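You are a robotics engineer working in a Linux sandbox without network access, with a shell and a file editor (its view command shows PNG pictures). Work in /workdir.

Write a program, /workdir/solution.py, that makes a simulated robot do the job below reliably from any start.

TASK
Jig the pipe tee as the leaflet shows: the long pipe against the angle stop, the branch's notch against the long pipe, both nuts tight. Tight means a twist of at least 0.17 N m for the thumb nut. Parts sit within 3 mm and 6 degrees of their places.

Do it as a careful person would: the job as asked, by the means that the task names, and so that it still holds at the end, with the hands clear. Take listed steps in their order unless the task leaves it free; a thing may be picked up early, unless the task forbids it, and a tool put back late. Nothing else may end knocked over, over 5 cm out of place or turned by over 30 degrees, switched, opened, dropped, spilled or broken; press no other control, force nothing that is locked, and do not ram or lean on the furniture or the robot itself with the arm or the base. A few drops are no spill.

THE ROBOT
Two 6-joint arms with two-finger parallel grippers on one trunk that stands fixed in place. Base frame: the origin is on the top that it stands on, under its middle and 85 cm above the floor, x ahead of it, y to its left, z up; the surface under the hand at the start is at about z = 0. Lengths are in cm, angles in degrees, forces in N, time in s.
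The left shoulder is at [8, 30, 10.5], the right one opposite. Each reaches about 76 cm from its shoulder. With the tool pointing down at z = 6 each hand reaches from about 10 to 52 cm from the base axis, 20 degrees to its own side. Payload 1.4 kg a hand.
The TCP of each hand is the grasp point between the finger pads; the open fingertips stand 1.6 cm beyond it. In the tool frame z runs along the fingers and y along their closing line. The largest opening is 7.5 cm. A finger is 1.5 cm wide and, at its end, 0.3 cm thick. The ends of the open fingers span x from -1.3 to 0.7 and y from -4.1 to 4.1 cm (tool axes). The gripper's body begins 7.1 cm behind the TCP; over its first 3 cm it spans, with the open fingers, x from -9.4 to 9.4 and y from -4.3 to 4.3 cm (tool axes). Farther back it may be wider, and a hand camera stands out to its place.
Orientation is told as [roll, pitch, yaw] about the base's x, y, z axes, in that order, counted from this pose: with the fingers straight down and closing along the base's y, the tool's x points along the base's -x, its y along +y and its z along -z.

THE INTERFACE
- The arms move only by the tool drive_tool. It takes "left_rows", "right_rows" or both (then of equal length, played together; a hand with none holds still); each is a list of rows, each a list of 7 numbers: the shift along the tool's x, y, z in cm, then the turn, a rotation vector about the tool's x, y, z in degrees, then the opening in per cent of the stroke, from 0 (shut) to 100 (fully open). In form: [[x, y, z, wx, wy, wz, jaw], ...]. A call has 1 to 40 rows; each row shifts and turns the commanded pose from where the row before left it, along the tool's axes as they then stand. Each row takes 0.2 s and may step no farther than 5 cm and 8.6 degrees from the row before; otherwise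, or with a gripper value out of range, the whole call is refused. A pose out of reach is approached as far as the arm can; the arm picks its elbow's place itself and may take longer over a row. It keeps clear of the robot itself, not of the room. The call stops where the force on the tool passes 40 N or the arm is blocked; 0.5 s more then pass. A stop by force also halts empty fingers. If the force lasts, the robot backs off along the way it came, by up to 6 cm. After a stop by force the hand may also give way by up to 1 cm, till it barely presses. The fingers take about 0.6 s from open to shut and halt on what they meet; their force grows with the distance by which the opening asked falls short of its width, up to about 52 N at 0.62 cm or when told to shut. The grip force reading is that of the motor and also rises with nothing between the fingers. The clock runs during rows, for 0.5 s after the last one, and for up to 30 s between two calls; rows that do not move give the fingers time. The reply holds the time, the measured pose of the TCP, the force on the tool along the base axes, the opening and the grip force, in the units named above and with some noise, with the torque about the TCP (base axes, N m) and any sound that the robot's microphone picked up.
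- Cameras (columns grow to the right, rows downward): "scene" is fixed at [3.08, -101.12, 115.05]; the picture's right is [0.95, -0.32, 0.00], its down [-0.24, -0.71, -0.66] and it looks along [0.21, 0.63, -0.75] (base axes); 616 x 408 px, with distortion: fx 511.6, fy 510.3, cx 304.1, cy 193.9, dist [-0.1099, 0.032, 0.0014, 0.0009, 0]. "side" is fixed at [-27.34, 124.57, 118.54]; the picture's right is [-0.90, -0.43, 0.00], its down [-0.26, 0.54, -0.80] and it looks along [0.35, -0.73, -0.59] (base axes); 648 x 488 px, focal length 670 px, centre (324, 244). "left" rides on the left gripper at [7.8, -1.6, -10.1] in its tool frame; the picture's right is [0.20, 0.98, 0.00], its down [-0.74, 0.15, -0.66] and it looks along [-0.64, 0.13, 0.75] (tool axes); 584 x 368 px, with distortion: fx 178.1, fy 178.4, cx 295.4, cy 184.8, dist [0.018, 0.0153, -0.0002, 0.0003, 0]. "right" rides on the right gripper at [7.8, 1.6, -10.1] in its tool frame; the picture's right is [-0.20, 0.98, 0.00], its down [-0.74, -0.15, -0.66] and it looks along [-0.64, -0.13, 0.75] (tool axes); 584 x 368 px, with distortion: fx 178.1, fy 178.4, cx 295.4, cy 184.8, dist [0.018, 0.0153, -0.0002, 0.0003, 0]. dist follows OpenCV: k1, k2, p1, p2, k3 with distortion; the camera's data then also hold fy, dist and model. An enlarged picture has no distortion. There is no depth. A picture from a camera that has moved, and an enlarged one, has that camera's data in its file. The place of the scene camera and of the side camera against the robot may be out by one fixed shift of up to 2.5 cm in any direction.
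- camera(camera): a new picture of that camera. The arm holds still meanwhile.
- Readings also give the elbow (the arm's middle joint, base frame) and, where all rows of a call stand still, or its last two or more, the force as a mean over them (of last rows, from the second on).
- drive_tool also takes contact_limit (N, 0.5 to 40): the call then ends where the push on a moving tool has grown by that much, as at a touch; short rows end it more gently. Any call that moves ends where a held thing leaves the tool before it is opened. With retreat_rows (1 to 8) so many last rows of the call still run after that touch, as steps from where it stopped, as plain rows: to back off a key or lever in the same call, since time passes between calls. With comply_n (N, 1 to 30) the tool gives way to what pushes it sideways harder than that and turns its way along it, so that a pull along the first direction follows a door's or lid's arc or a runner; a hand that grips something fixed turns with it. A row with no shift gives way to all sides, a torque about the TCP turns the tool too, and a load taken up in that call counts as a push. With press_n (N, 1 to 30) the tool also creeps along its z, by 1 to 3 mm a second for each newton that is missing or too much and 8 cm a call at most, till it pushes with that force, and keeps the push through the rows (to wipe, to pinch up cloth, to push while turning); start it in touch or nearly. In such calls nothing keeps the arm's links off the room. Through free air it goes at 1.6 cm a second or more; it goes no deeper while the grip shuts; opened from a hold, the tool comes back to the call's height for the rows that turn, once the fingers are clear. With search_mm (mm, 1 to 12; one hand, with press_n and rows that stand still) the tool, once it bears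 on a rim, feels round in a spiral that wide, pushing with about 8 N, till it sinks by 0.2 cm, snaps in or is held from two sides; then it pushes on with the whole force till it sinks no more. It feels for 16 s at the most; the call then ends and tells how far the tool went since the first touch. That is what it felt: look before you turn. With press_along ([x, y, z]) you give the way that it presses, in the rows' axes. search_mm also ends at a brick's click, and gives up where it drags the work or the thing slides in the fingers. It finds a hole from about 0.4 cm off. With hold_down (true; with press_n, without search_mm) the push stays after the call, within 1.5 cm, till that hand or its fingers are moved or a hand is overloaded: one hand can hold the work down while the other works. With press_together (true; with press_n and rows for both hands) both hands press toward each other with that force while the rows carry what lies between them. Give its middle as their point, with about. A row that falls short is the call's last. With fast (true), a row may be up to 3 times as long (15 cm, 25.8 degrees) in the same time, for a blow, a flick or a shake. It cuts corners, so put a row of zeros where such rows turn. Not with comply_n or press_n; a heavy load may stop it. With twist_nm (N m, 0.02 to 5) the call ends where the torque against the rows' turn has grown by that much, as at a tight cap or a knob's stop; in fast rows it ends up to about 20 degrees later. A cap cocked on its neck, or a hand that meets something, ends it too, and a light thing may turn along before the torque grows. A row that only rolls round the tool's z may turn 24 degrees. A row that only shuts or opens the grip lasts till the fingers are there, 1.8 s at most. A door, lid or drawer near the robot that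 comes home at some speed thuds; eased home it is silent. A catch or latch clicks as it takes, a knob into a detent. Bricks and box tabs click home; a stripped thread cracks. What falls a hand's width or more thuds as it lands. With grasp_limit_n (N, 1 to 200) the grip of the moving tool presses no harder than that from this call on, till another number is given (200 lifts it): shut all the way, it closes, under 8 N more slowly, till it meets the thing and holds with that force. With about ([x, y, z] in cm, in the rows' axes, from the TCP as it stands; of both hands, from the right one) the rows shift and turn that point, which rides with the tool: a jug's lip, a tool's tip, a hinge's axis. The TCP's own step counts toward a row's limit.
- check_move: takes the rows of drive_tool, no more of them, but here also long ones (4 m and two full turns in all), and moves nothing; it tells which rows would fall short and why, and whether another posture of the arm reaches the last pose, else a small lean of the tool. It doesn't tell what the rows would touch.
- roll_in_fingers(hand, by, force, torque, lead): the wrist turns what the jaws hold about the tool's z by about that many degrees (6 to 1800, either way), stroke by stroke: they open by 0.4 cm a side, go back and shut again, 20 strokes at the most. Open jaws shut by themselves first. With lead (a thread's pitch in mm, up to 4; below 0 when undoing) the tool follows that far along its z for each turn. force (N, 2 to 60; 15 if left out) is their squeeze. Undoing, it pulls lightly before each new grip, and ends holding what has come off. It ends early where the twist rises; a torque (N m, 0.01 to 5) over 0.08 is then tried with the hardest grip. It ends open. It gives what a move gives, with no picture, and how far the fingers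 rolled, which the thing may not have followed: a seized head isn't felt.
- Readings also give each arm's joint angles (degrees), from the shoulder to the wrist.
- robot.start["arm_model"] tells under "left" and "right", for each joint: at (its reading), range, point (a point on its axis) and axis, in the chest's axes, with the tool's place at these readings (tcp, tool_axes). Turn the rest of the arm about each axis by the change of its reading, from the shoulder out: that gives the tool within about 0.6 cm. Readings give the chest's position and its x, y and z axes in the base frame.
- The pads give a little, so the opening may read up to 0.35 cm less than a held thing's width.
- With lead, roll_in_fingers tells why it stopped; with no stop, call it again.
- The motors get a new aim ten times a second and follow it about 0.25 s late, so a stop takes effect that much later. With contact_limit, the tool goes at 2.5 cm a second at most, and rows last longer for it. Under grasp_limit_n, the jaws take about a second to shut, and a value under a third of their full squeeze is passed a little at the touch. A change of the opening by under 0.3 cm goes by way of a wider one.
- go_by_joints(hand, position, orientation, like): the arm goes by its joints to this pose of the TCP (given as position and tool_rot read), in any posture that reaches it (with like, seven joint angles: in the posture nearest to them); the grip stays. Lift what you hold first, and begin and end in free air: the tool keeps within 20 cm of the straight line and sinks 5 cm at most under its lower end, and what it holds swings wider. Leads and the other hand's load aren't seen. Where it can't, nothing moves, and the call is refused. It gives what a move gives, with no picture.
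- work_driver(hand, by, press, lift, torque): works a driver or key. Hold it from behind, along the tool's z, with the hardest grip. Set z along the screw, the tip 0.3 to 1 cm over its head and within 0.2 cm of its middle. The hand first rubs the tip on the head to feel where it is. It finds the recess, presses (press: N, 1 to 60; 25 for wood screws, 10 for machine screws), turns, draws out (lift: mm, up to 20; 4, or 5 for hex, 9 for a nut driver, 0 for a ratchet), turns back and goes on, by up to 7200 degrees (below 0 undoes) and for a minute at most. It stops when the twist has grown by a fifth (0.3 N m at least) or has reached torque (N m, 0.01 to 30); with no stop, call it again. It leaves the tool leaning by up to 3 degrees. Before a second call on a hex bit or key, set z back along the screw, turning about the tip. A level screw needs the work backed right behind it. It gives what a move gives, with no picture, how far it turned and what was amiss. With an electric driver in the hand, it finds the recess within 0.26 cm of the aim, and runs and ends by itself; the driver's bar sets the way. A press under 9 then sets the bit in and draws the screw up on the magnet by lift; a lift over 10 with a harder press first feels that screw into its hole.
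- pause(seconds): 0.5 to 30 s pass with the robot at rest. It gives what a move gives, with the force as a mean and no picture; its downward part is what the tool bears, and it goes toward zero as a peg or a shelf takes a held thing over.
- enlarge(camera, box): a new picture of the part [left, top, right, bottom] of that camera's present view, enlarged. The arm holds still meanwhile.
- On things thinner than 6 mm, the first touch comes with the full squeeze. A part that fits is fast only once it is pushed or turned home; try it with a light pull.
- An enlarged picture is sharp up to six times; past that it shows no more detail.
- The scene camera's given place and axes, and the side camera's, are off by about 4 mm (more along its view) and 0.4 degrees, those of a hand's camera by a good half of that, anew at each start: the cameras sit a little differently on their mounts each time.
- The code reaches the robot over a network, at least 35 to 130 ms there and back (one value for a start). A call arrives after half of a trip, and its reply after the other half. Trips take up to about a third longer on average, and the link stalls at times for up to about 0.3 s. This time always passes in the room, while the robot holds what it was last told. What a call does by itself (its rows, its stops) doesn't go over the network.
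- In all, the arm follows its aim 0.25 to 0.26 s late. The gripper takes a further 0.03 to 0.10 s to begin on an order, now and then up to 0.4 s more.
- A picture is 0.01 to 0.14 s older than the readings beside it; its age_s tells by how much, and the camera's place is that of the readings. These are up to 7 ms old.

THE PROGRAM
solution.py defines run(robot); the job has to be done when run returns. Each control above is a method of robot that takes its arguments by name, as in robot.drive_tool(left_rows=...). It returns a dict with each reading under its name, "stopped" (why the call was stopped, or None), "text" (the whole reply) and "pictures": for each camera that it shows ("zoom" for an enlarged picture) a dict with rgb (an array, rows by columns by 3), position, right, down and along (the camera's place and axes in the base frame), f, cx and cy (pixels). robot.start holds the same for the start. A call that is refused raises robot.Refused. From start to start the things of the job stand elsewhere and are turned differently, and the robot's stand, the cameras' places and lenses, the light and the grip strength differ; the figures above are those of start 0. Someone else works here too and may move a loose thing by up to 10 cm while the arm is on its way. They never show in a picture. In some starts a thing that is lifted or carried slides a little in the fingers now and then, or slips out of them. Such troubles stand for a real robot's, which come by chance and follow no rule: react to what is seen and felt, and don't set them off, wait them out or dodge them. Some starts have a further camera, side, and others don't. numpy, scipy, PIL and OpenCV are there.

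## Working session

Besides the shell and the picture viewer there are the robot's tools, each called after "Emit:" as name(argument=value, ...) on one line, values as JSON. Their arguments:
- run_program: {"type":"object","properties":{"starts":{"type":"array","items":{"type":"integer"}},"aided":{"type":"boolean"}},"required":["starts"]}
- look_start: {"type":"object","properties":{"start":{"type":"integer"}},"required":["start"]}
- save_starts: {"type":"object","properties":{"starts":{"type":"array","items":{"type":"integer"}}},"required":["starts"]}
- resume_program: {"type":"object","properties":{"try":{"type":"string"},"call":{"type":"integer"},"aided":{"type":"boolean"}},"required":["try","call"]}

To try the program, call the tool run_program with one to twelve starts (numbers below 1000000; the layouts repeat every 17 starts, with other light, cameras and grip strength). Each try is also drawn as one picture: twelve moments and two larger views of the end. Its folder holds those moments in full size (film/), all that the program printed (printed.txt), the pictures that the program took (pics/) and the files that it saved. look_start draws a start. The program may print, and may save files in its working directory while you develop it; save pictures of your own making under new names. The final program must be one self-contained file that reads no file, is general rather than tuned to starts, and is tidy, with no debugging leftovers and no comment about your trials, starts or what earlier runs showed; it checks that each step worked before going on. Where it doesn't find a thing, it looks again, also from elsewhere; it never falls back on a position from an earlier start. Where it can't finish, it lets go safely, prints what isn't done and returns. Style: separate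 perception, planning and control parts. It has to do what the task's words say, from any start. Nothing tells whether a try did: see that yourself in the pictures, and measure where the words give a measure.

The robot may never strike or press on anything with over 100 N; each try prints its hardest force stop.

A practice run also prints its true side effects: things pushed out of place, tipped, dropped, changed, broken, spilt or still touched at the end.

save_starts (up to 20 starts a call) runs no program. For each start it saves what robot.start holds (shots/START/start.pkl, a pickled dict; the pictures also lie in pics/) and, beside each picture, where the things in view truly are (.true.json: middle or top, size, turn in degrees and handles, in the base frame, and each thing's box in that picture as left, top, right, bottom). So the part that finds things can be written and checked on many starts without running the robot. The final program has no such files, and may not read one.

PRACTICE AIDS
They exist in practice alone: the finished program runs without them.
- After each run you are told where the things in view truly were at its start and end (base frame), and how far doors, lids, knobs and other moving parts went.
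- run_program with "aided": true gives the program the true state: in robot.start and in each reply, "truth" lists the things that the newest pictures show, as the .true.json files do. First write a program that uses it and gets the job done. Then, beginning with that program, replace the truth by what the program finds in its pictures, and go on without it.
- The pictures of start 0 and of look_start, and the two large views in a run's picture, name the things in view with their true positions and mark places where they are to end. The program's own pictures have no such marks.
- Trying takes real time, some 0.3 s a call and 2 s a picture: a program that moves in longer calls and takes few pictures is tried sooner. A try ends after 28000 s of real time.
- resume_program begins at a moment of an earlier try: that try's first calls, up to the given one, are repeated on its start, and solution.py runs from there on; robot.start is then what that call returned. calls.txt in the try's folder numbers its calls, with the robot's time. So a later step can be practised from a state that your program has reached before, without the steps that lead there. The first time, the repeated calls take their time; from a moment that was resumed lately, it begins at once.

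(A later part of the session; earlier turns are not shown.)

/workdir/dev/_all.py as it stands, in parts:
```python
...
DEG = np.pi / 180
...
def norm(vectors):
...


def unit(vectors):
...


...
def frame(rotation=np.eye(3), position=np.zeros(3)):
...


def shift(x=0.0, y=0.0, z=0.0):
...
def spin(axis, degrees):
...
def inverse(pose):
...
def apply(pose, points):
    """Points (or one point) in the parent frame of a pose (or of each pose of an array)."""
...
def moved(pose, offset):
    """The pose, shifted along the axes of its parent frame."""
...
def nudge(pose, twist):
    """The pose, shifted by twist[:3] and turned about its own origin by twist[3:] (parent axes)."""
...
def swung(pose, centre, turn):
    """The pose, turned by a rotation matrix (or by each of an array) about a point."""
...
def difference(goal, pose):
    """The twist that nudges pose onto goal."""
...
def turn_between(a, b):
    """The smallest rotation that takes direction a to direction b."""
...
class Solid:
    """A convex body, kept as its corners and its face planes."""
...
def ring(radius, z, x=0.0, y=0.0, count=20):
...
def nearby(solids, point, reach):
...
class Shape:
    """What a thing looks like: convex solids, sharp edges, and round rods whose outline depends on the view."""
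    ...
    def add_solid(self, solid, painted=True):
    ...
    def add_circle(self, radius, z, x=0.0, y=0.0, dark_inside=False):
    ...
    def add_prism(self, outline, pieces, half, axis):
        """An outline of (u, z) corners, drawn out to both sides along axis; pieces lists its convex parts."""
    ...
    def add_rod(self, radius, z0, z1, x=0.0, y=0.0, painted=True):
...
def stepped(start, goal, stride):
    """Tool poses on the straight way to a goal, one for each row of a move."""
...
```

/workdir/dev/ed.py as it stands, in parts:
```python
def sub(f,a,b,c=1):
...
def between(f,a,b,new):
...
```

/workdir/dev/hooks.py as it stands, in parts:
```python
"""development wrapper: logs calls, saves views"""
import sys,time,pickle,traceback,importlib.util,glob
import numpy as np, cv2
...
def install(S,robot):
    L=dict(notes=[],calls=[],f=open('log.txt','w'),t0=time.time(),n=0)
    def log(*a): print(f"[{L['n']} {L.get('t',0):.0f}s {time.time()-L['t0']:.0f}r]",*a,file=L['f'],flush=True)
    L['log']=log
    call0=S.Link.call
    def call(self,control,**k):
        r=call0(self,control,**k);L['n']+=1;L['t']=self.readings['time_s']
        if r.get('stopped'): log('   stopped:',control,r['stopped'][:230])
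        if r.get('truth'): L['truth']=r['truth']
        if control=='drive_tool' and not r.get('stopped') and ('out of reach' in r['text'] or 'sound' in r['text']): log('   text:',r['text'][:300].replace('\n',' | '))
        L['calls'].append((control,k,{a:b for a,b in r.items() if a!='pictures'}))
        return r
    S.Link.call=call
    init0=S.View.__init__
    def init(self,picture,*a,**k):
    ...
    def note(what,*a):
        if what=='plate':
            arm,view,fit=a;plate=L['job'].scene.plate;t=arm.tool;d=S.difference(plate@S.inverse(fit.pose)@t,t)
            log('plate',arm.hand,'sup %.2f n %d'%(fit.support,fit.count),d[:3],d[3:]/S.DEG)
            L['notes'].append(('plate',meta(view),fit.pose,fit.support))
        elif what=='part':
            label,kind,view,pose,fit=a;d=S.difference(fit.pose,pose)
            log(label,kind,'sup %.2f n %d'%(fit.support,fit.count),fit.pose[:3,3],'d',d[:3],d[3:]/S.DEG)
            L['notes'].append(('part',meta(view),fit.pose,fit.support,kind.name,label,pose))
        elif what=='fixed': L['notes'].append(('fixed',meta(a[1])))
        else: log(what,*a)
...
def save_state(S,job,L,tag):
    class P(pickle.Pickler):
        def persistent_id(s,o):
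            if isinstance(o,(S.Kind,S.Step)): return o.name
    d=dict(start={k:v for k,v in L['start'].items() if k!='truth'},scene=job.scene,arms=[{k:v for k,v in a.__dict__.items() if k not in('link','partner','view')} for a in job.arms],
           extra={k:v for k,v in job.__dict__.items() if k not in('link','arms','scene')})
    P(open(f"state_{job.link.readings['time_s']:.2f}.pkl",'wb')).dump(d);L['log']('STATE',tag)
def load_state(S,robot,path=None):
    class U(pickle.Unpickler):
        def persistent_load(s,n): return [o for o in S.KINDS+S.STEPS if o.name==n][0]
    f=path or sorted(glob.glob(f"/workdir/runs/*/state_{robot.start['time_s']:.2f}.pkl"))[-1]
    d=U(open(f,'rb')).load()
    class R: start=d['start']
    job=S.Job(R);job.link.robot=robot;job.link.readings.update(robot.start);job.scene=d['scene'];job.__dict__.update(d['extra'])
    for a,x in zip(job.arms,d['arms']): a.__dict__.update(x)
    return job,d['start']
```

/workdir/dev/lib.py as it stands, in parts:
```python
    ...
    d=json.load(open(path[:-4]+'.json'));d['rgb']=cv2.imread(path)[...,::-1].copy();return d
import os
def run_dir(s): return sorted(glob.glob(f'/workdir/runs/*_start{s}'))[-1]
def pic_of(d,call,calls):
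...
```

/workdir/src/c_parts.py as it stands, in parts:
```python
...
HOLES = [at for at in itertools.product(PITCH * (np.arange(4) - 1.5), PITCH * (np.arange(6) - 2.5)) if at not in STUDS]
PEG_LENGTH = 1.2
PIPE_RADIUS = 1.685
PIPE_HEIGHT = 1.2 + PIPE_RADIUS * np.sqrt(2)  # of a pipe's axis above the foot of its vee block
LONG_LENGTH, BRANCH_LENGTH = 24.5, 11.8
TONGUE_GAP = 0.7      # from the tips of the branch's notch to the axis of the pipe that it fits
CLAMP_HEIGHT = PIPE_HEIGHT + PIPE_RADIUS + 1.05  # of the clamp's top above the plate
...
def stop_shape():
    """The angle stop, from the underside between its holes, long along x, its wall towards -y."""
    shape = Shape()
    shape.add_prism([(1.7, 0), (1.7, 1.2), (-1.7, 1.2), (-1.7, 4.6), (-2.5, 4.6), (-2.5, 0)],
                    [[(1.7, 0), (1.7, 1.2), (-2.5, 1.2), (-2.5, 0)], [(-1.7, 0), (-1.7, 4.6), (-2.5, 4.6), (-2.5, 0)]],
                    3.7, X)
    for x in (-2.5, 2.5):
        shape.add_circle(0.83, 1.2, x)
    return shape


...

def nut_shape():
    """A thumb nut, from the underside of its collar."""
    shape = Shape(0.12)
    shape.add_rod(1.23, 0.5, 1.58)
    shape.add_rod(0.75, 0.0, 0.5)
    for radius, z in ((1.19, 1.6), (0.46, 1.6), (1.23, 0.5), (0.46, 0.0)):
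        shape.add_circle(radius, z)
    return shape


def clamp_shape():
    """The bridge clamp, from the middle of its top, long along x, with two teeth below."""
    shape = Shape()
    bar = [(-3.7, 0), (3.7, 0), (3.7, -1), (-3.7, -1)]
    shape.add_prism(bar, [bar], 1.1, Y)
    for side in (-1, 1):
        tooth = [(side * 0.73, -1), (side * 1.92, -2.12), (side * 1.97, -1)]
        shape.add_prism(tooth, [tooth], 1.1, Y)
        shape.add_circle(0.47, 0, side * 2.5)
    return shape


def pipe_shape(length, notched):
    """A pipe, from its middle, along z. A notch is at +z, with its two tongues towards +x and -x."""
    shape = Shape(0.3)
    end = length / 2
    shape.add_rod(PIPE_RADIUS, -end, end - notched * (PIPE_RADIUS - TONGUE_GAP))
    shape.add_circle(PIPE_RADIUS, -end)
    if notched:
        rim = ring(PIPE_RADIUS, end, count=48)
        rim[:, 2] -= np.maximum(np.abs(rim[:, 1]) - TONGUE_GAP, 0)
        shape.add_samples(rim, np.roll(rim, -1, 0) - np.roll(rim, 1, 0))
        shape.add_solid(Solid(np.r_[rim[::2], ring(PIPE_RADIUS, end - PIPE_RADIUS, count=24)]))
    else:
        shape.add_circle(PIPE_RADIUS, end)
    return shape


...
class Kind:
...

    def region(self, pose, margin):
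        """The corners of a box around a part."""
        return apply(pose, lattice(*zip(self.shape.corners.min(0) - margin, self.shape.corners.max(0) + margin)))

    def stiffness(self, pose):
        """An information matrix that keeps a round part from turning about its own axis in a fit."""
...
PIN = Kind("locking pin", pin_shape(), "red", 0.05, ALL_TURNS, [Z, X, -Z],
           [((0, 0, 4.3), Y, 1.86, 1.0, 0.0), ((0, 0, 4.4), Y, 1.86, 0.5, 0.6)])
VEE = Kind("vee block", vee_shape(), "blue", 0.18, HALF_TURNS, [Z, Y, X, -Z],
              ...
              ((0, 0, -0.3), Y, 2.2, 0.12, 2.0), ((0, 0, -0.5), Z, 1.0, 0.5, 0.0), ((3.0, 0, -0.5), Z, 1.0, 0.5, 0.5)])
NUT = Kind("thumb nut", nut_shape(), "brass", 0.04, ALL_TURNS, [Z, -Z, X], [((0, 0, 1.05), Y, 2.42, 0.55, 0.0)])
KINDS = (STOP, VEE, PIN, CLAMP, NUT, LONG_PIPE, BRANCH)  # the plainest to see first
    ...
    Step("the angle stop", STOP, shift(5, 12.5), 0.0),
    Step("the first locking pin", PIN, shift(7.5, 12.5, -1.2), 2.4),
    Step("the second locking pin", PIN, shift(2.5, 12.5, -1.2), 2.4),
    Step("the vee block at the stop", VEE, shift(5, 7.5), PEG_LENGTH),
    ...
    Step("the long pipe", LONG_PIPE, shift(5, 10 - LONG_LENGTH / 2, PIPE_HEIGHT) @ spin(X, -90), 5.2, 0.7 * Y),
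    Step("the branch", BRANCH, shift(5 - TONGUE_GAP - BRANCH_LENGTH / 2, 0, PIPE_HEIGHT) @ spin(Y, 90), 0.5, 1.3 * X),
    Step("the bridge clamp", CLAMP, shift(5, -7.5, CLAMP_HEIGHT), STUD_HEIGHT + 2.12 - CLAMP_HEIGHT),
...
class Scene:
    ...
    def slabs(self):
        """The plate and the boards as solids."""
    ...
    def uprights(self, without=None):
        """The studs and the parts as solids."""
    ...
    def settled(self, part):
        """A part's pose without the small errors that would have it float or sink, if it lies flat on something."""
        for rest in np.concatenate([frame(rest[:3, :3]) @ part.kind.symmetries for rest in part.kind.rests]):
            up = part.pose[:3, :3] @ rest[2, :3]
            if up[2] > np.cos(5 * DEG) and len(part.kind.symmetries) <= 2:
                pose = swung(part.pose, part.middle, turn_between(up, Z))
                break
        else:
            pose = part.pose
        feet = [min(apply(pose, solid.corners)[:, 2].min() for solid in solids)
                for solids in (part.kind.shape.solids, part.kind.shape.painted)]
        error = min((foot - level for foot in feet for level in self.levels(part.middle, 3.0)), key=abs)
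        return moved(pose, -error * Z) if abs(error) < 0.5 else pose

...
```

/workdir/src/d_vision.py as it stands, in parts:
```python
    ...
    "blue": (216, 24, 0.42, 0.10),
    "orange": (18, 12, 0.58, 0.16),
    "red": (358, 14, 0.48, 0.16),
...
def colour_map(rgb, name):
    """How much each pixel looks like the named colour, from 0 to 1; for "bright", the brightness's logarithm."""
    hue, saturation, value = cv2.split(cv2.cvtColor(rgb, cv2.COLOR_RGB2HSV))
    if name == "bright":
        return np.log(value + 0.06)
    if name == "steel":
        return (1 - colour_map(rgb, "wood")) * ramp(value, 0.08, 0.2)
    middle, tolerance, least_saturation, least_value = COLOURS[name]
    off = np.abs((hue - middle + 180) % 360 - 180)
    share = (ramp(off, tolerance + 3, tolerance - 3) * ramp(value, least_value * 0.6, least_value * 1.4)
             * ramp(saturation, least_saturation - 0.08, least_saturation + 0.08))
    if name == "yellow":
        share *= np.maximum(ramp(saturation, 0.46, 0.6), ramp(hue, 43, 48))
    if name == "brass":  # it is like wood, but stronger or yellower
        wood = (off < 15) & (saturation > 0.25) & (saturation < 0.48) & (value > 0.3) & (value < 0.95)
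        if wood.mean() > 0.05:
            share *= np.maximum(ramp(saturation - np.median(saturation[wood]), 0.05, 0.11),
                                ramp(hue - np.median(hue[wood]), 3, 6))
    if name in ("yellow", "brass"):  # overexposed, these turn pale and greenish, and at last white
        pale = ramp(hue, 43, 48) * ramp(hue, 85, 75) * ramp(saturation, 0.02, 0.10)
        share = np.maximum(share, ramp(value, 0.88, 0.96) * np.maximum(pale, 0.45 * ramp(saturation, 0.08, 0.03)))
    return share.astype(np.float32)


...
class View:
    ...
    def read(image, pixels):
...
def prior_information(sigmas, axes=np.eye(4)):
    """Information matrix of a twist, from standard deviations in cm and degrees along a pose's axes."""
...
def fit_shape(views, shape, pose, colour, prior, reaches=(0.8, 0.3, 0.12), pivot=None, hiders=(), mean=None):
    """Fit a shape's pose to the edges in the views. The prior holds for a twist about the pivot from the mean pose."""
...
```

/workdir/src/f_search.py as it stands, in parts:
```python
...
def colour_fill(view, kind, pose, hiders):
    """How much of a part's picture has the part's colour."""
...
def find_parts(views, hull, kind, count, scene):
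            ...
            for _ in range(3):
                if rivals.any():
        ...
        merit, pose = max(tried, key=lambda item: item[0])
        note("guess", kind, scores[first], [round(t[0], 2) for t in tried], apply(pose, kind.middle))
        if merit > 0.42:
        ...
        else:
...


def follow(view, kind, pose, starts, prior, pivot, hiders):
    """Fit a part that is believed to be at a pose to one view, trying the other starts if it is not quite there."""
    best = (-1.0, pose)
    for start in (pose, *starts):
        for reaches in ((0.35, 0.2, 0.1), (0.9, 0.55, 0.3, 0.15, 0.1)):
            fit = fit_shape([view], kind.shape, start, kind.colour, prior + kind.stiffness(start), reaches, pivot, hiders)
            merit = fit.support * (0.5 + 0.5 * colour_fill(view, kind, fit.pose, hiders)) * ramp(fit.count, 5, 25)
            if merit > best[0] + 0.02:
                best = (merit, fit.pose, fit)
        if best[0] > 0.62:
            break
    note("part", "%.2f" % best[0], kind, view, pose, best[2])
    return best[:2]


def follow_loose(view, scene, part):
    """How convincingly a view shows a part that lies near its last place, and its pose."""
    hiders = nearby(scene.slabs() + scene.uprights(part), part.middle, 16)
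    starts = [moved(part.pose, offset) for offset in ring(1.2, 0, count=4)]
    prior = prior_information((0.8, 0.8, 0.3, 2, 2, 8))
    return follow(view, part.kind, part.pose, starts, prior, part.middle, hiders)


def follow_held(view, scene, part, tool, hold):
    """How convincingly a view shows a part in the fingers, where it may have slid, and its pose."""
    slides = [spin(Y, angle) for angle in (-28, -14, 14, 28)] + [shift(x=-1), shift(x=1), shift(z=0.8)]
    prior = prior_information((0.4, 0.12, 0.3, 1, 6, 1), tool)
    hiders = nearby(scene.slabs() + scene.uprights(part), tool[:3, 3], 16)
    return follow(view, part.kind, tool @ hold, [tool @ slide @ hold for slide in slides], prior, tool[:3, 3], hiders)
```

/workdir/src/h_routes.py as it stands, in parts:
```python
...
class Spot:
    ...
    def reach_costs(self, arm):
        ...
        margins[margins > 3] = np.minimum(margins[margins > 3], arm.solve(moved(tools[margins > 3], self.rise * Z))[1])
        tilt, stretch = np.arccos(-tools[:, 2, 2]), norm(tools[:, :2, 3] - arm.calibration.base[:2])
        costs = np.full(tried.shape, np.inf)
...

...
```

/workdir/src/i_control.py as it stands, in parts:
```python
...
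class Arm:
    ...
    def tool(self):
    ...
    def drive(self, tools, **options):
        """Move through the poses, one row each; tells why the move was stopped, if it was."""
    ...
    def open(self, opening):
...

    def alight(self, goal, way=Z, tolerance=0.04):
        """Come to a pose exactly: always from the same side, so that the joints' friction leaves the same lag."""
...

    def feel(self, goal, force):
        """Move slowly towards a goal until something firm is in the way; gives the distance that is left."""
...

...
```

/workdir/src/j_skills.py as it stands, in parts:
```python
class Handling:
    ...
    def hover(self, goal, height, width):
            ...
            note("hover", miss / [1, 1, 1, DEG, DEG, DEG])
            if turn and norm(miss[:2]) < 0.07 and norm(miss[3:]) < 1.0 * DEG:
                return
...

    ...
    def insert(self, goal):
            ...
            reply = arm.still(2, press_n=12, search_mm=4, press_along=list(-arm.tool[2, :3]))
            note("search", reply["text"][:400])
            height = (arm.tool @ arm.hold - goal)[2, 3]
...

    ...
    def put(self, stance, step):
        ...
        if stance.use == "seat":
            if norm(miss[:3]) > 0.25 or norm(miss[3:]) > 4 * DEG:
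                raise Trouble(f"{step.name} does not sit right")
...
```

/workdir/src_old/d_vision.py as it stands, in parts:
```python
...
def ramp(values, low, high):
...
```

View /workdir/dev/a.png

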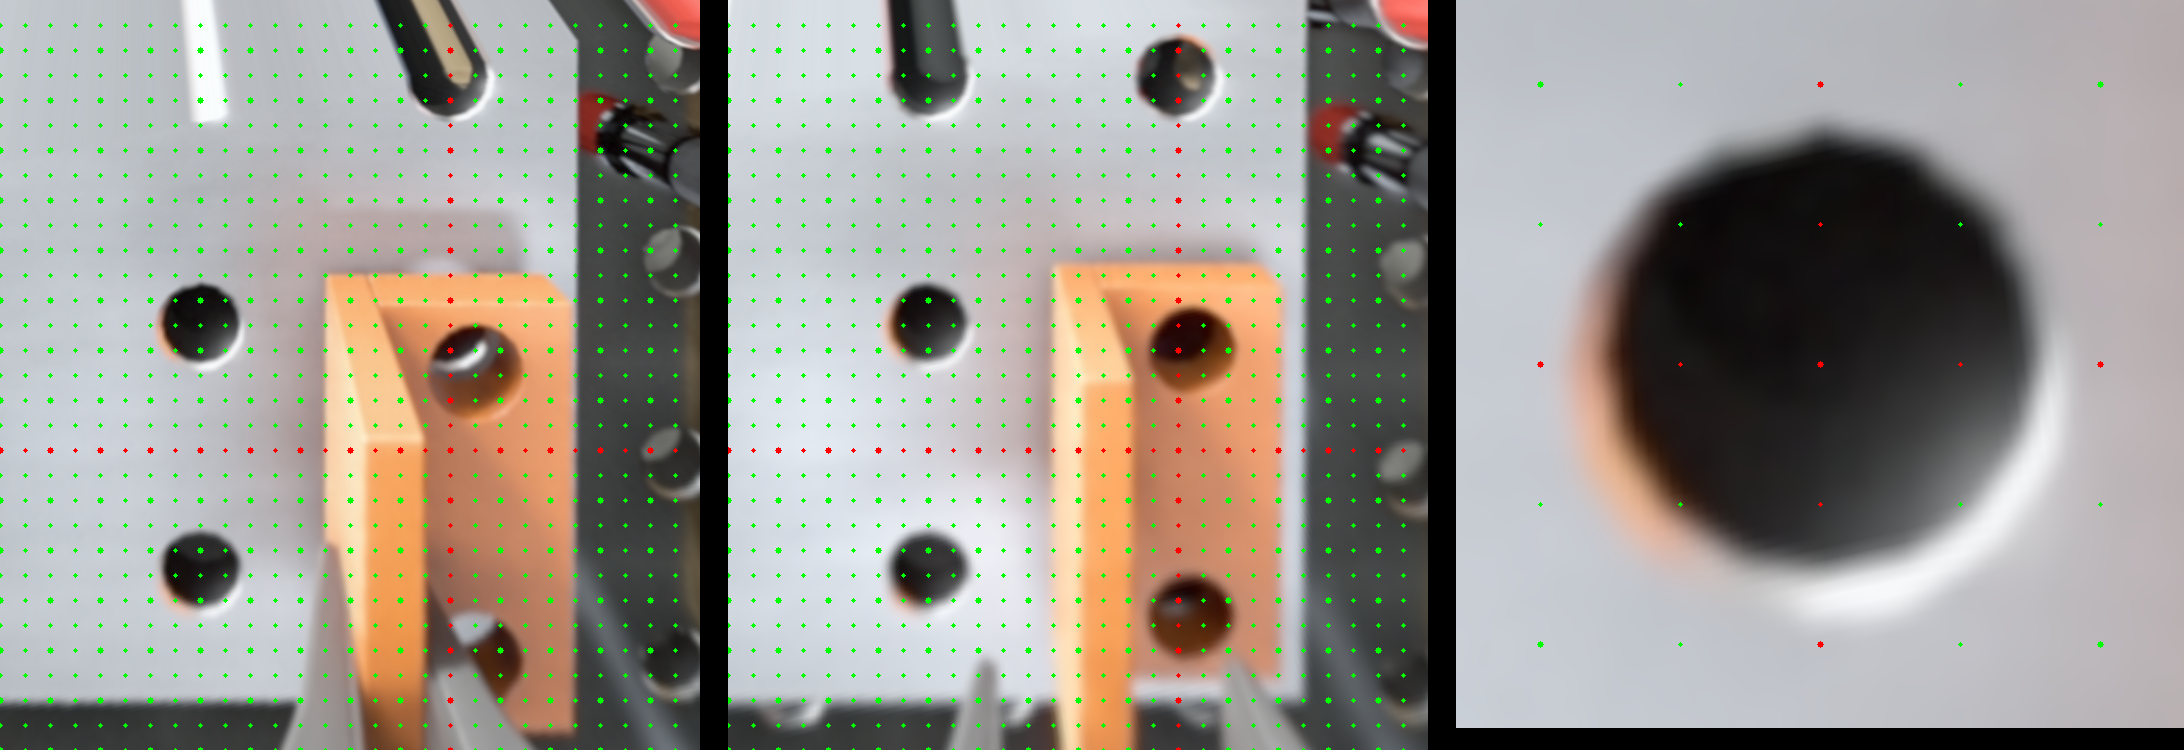

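```bash
cd /workdir && python - <<'E'
import sys;sys.path[:0]=['dev']
from ed import *
between('c_parts.py','''    shape.add_prism([(1.7, 0), (1.7, 1.2)''','''def nut_shape''','''    foot = [(1.66, 0), (1.66, 1.18), (-2.45, 1.18), (-2.45, 0)]
    wall = [(-1.71, 0), (-1.71, 4.6), (-2.45, 4.6), (-2.45, 0)]
    shape.add_prism(foot[:2] + [(-1.71, 1.18)] + wall[1:], [foot, wall], 3.64, X)
    for x in (-2.5, 2.5):
        shape.add_circle(0.8, 1.18, x)
    return shape


def pin_shape():
    """A locking pin, from its tip."""
    shape = Shape(0.12)
    shape.add_rod(0.97, 2.95, 5.45)
    shape.add_solid(Solid(np.r_[ring(0.97, 5.45), ring(0.8, 5.6)]))
    shape.add_rod(1.1, SHANK_LENGTH, 2.95, painted=False)
    shape.add_rod(0.795, 0.0, SHANK_LENGTH, painted=False)
    for radius, z in ((0.8, 5.6), (0.97, 2.95), (1.1, 2.95), (1.1, SHANK_LENGTH), (0.795, 0.1)):
        shape.add_circle(radius, z)
    return shape


''')
between('c_parts.py','''    shape.add_rod(1.23, 0.5, 1.58)''','''def clamp_shape''','''    shape.add_rod(1.25, 0.48, 1.52)
    shape.add_solid(Solid(np.r_[ring(1.25, 1.52), ring(1.15, 1.6)]))
    shape.add_rod(0.78, 0.0, 0.48)
    for radius, z in ((1.15, 1.6), (0.45, 1.6), (1.24, 0.48), (0.78, 0.0), (0.45, 0.0)):
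        shape.add_circle(radius, z)
    return shape


''')
sub('c_parts.py','PEG_LENGTH = 1.2\nPIPE_RADIUS = 1.685\n','PEG_LENGTH, SHANK_LENGTH = 1.2, 2.6\nPIPE_RADIUS, BORE_RADIUS = 1.685, 1.4\n')
sub('c_parts.py','TONGUE_GAP = 0.7      # from the tips of the branch\'s notch to the axis of the pipe that it fits','TONGUE_GAP = np.sqrt(PIPE_RADIUS ** 2 - BORE_RADIUS ** 2)  # from the tips of the notch to the axis of the long pipe')
sub('c_parts.py','''rim[:, 2] -= np.maximum(np.abs(rim[:, 1]) - TONGUE_GAP, 0)''','''rim[:, 2] -= np.sqrt(PIPE_RADIUS ** 2 - (rim[:, 0] * BORE_RADIUS / PIPE_RADIUS) ** 2) - TONGUE_GAP''')
sub('c_parts.py','''shift(7.5, 12.5, -1.2), 2.4)''','''shift(7.5, 12.5, 1.2 - SHANK_LENGTH), SHANK_LENGTH)''')
sub('c_parts.py','''shift(2.5, 12.5, -1.2), 2.4)''','''shift(2.5, 12.5, 1.2 - SHANK_LENGTH), SHANK_LENGTH)''')
sub('c_parts.py','''[((0, 0, 4.3), Y, 1.86, 1.0, 0.0), ((0, 0, 4.4), Y, 1.86, 0.5, 0.6)]''','''[((0, 0, 4.3), Y, 1.92, 0.9, 0.0), ((0, 0, 4.4), Y, 1.92, 0.5, 0.6)]''')
sub('c_parts.py','''Y, 2.42, 0.55, 0.0)''','''Y, 2.48, 0.55, 0.0)''')
sub('c_parts.py','''0.5, 1.3 * X)''','''0.5, 1.1 * X)''')
between('c_parts.py','''        for rest in np.concatenate([frame(rest[:3, :3])''','''        feet = [''','''        pose = part.kind.laid_flat(part.pose)
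''')
sub('c_parts.py','''    def region(self, pose, margin):''','''    def laid_flat(self, pose):
        """The pose, turned into the nearest way of resting on something level if that is close."""
        ups = np.concatenate([rest[2, :3] @ self.symmetries[:, :3, :3] for rest in self.rests]) @ pose[:3, :3].T
        up = ups[np.argmax(ups[:, 2])]
        if abs(up @ pose[:3, 2]) < 0.01 and self.colour == "steel":
            up = unit(Z - pose[:3, 2] * pose[2, 2])
        return swung(pose, apply(pose, self.middle), turn_between(up, Z)) if up[2] > np.cos(5 * DEG) else pose

    def region(self, pose, margin):''')
sub('d_vision.py','"orange": (18, 12, 0.58, 0.16)','"orange": (18, 12, 0.55, 0.16)')
sub('d_vision.py','''    if name == "yellow":
''','''    if name == "orange":  # brightly lit, it turns paler and yellower
        share = np.maximum(share, ramp(value, 0.85, 0.95) * ramp(off, 18, 14) * ramp(saturation, 0.42, 0.5))
    if name == "yellow":
''')
sub('h_routes.py','np.arccos(-tools[:, 2, 2]), norm','np.arccos(np.minimum(-tools[:, 2, 2], 1)), norm')
between('f_search.py','def follow(view',None,'''def follow(view, kind, pose, starts, prior, pivot, hiders):
    """Fit a part that is believed to be at a pose to one view, trying the other starts if it is not quite there."""
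    close, wide = (0.35, 0.2, 0.1), (0.9, 0.55, 0.3, 0.15, 0.1)
    best = first = None
    for start, reaches in [(pose, close), (pose, wide)] + [(start, wide) for start in starts]:
        fit = fit_shape([view], kind.shape, start, kind.colour, prior + kind.stiffness(start), reaches, pivot, hiders)
        first = first or fit
        merit = fit.support * (0.5 + 0.5 * colour_fill(view, kind, fit.pose, hiders))
        merit *= min(fit.count / max(0.9 * first.count, 25), 1)
        if best is None or merit > best[0] + (0.02 if start is pose else 0.06):
            best = (merit, fit.pose, fit)
        if best[0] > 0.6 and reaches is wide:
            break
    note("part", "%.2f" % best[0], kind, view, pose, best[2])
    return best[:2]


def follow_loose(view, scene, part):
    """How convincingly a view shows a part that lies near its last place, and its pose."""
    hiders = nearby(scene.slabs() + scene.uprights(part), part.middle, 16)
    pose = part.kind.laid_flat(part.pose)
    starts = [moved(pose, offset) for offset in ring(1.2, 0, count=4)]
    return follow(view, part.kind, pose, starts, prior_information((0.8, 0.8, 0.2, 0.7, 0.7, 8)), part.middle, hiders)


def follow_held(view, scene, part, tool, hold):
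    """How convincingly a view shows a part in the fingers, where it may have slid, and its pose."""
    slides = [spin(Y, angle) for angle in (-28, -14, 14, 28)] + [shift(x=-1), shift(x=1), shift(z=0.8)]
    prior = prior_information((0.3, 0.12, 0.2, 0.7, 4, 0.7), tool)
    hiders = nearby(scene.slabs() + scene.uprights(part), tool[:3, 3], 16)
    return follow(view, part.kind, tool @ hold, [tool @ slide @ hold for slide in slides], prior, tool[:3, 3], hiders)
''')
between('i_control.py','    def alight(','    def feel(','''    def alight(self, goal, way=Z, tolerance=0.07):
        """Come to a pose exactly: always from the same side, so that the joints' friction leaves the same lag."""
        for turn in range(4):
            miss = difference(goal, self.tool)
            if norm(np.cross(miss[:3], way)) < tolerance and abs(miss[:3] @ way) < 0.25 and norm(miss[3:]) < 0.6 * DEG:
                break
            aim = nudge(goal, -0.35 * miss) if norm(miss[:3]) < 0.3 and turn else goal
            back = moved(aim, 0.8 * way)
            self.drive(stepped(self.tool, back, 1.0) + [back] + stepped(back, aim, 0.3))
            note("alight", difference(goal, self.tool) / [1, 1, 1, DEG, DEG, DEG])

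''')
sub('j_skills.py','''norm(miss[:2]) < 0.07 and''','''norm(miss[:2]) < 0.1 and''')
sub('j_skills.py','''reply["text"][:400]''','''[line for line in reply["text"].split("\\n") if "since" in line]''')
sub('j_skills.py','''if norm(miss[:3]) > 0.25 or''','''if norm(miss[:2]) > 0.25 or abs(miss[2]) > 0.3 or''')
sub('f_search.py','''[round(t[0], 2) for t in tried]''','''np.array([t[0] for t in tried]).max().round(2)''')
s=open('dev/hooks.py').read()
s=s.replace("if r.get('stopped'): log(","if 'time_s' in r: L['lastmove']=L['n']\n        if r.get('stopped') and 'as much as was asked' not in r['stopped']: log(")
s=s.replace("L['log']('STATE',tag)","L['log']('STATE',tag,'resume at',L.get('lastmove'))")
s=s.replace("""            L['notes'].append(('part',""","""            tr=[t for t in L.get('truth',[]) if t['name'].endswith(kind.name)];y0=L.get('y0')
            if tr and y0 is not None:
                m=S.apply(S.shift(32.5,y0,3)@S.inverse(L['job'].scene.plate)@fit.pose,kind.middle);t=min(tr,key=lambda t:S.norm(m-t['centre']))
                L['f'].write('        err %s true %s yaw %s tilt %s\\n'%(m-t['centre'],np.array(t['centre'])-[32.5,y0,3],t['yaw'],t['tilt']))
            L['notes'].append(('part',""")
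s=s.replace("""    L['log']=log
""","""    L['log']=log
    import os
    L['y0']={0:-9,1:6,2:1,3:-9,4:-9,5:21,6:-4,7:11,8:-9,9:1,10:31,11:-9,12:-9,13:1,14:6,15:-9,16:41}[int(os.getcwd().split('start')[-1])%17] if 'start' in os.getcwd() else None
""")
s=s.replace("""sorted(glob.glob(f"/workdir/runs/*/state_""","""sorted(glob.glob(f"/workdir/runs/*_start{os.getcwd().split('start')[-1]}/state_""").replace("import sys,time,","import os,sys,time,").replace("    import os\n","")
open('dev/hooks.py','w').write(s)
E
cat > dev/lg <<'E'
#!/bin/bash
# lg RUN [pattern to drop]
f=/workdir/runs/$1/log.txt
if grep -q "STATE stock" $f; then grep -A100000 "STATE stock" $f; else cat $f; fi | grep -v "${2:-alight\|guess}" | sed 's/np.float64//g; s/  */ /g; s/\[ /[/g; s/ [0-9]*r\]/]/' | cut -c1-${W:-170}
E
chmod +x dev/lg; echo '{"until":9}' > dev/cfg.json; python dev/plan.py 0; grep "STATE" runs/010_start13/log.txt; sed -n 62,65p runs/010_start13/calls.txt
```

```text
0 ang:L0.1[8,8] loc:L0.3[15,15] loc:L0.3[15,15] vee:L4.4[23,23] vee:L5.1[0,0]R2.0[0,0] vee:L1.4[15,15] lon:R0.2[0,15] bra:R0.7[0,0] bri:R1.1[15,15] thu:R2.6[15,15] thu:R2.9[23,23] 5s
[64 112s 186r] STATE stock
62 107.7 s enlarge
63 112.0 s drive_tool
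64 112.1 s enlarge
65 138.9 s drive_tool
```

```bash
cd /workdir; ls; ls src dev runs | head -120; wc -l src/*.py; cat solution.py; cat dev/cfg.json
```

```text
dev
pics
runs
shots
solution.py
src
src_old
start0
dev:
__pycache__
_all.py
a.png
b.png
cal1.pkl
cal2.pkl
calib0.py
calib1.py
calib2.py
calib3.py
cfg.json
det.py
dims.py
dims2.py
dims3.py
dims4.py
ed.py
ex1.py
fake.py
hooks.py
kin0.py
lg
lib.py
mont.py
plan.py
rect.py
s_close.py
sc0.png
sc1.png
sc2.png
show.py
summ.py
summ.txt
summ2.py
t.py
t_ik.py

runs:
002_start7
003_start7
004_start14
005_start14
006_start14
007_start2
007_start6
007_start8
008_start17
008_start18
008_start19
008_start20
008_start21
008_start22
008_start23
008_start24
008_start25
009_start1
009_start26
009_start27
009_start28
009_start29
009_start30
009_start31
009_start32
009_start33
009_start4
009_start5
009_start6
010_start0
010_start13
011_start0

src:
__pycache__
a_geometry.py
b_shapes.py
c_parts.py
d_vision.py
e_calibration.py
f_search.py
g_planning.py
h_routes.py
i_control.py
j_skills.py
k_job.py
   212 src/a_geometry.py
   156 src/b_shapes.py
   316 src/c_parts.py
   229 src/d_vision.py
    64 src/e_calibration.py
   257 src/f_search.py
   173 src/g_planning.py
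   142 src/h_routes.py
   212 src/i_control.py
   137 src/j_skills.py
   149 src/k_job.py
  2047 total
import sys; sys.path[:0]=['/workdir/dev']
from hooks import *
import json
def run(robot):
    S=load();L=install(S,robot);log=L['log'];cfg=json.load(open('/workdir/dev/cfg.json'))
    try:
        if robot.start['time_s']>0.5:
            job,L['start']=load_state(S,robot);L['job']=job
        else:
            job=L['job']=S.Job(robot);L['start']=dict(robot.start)
            job.find_fixture();job.take_stock();save_state(S,job,L,'stock')
        if cfg.get('script'): exec(open(cfg['script']).read(),dict(S.__dict__,job=job,L=L,log=log,robot=robot,save=lambda t:save_state(S,job,L,t)))
        else:
          for step in S.STEPS[:cfg['until']]:
            if not any(p.step is step for p in job.scene.parts):
                job.carry_out(step);save_state(S,job,L,step.name)
    except Exception: log(traceback.format_exc());print(traceback.format_exc()[-300:])
    pickle.dump(dict(notes=L['notes'],calls=L['calls'],plate=job.scene.plate),open('out.pkl','wb'));print('real',time.time()-L['t0'],'cpu',time.process_time())
{"until":9}
```

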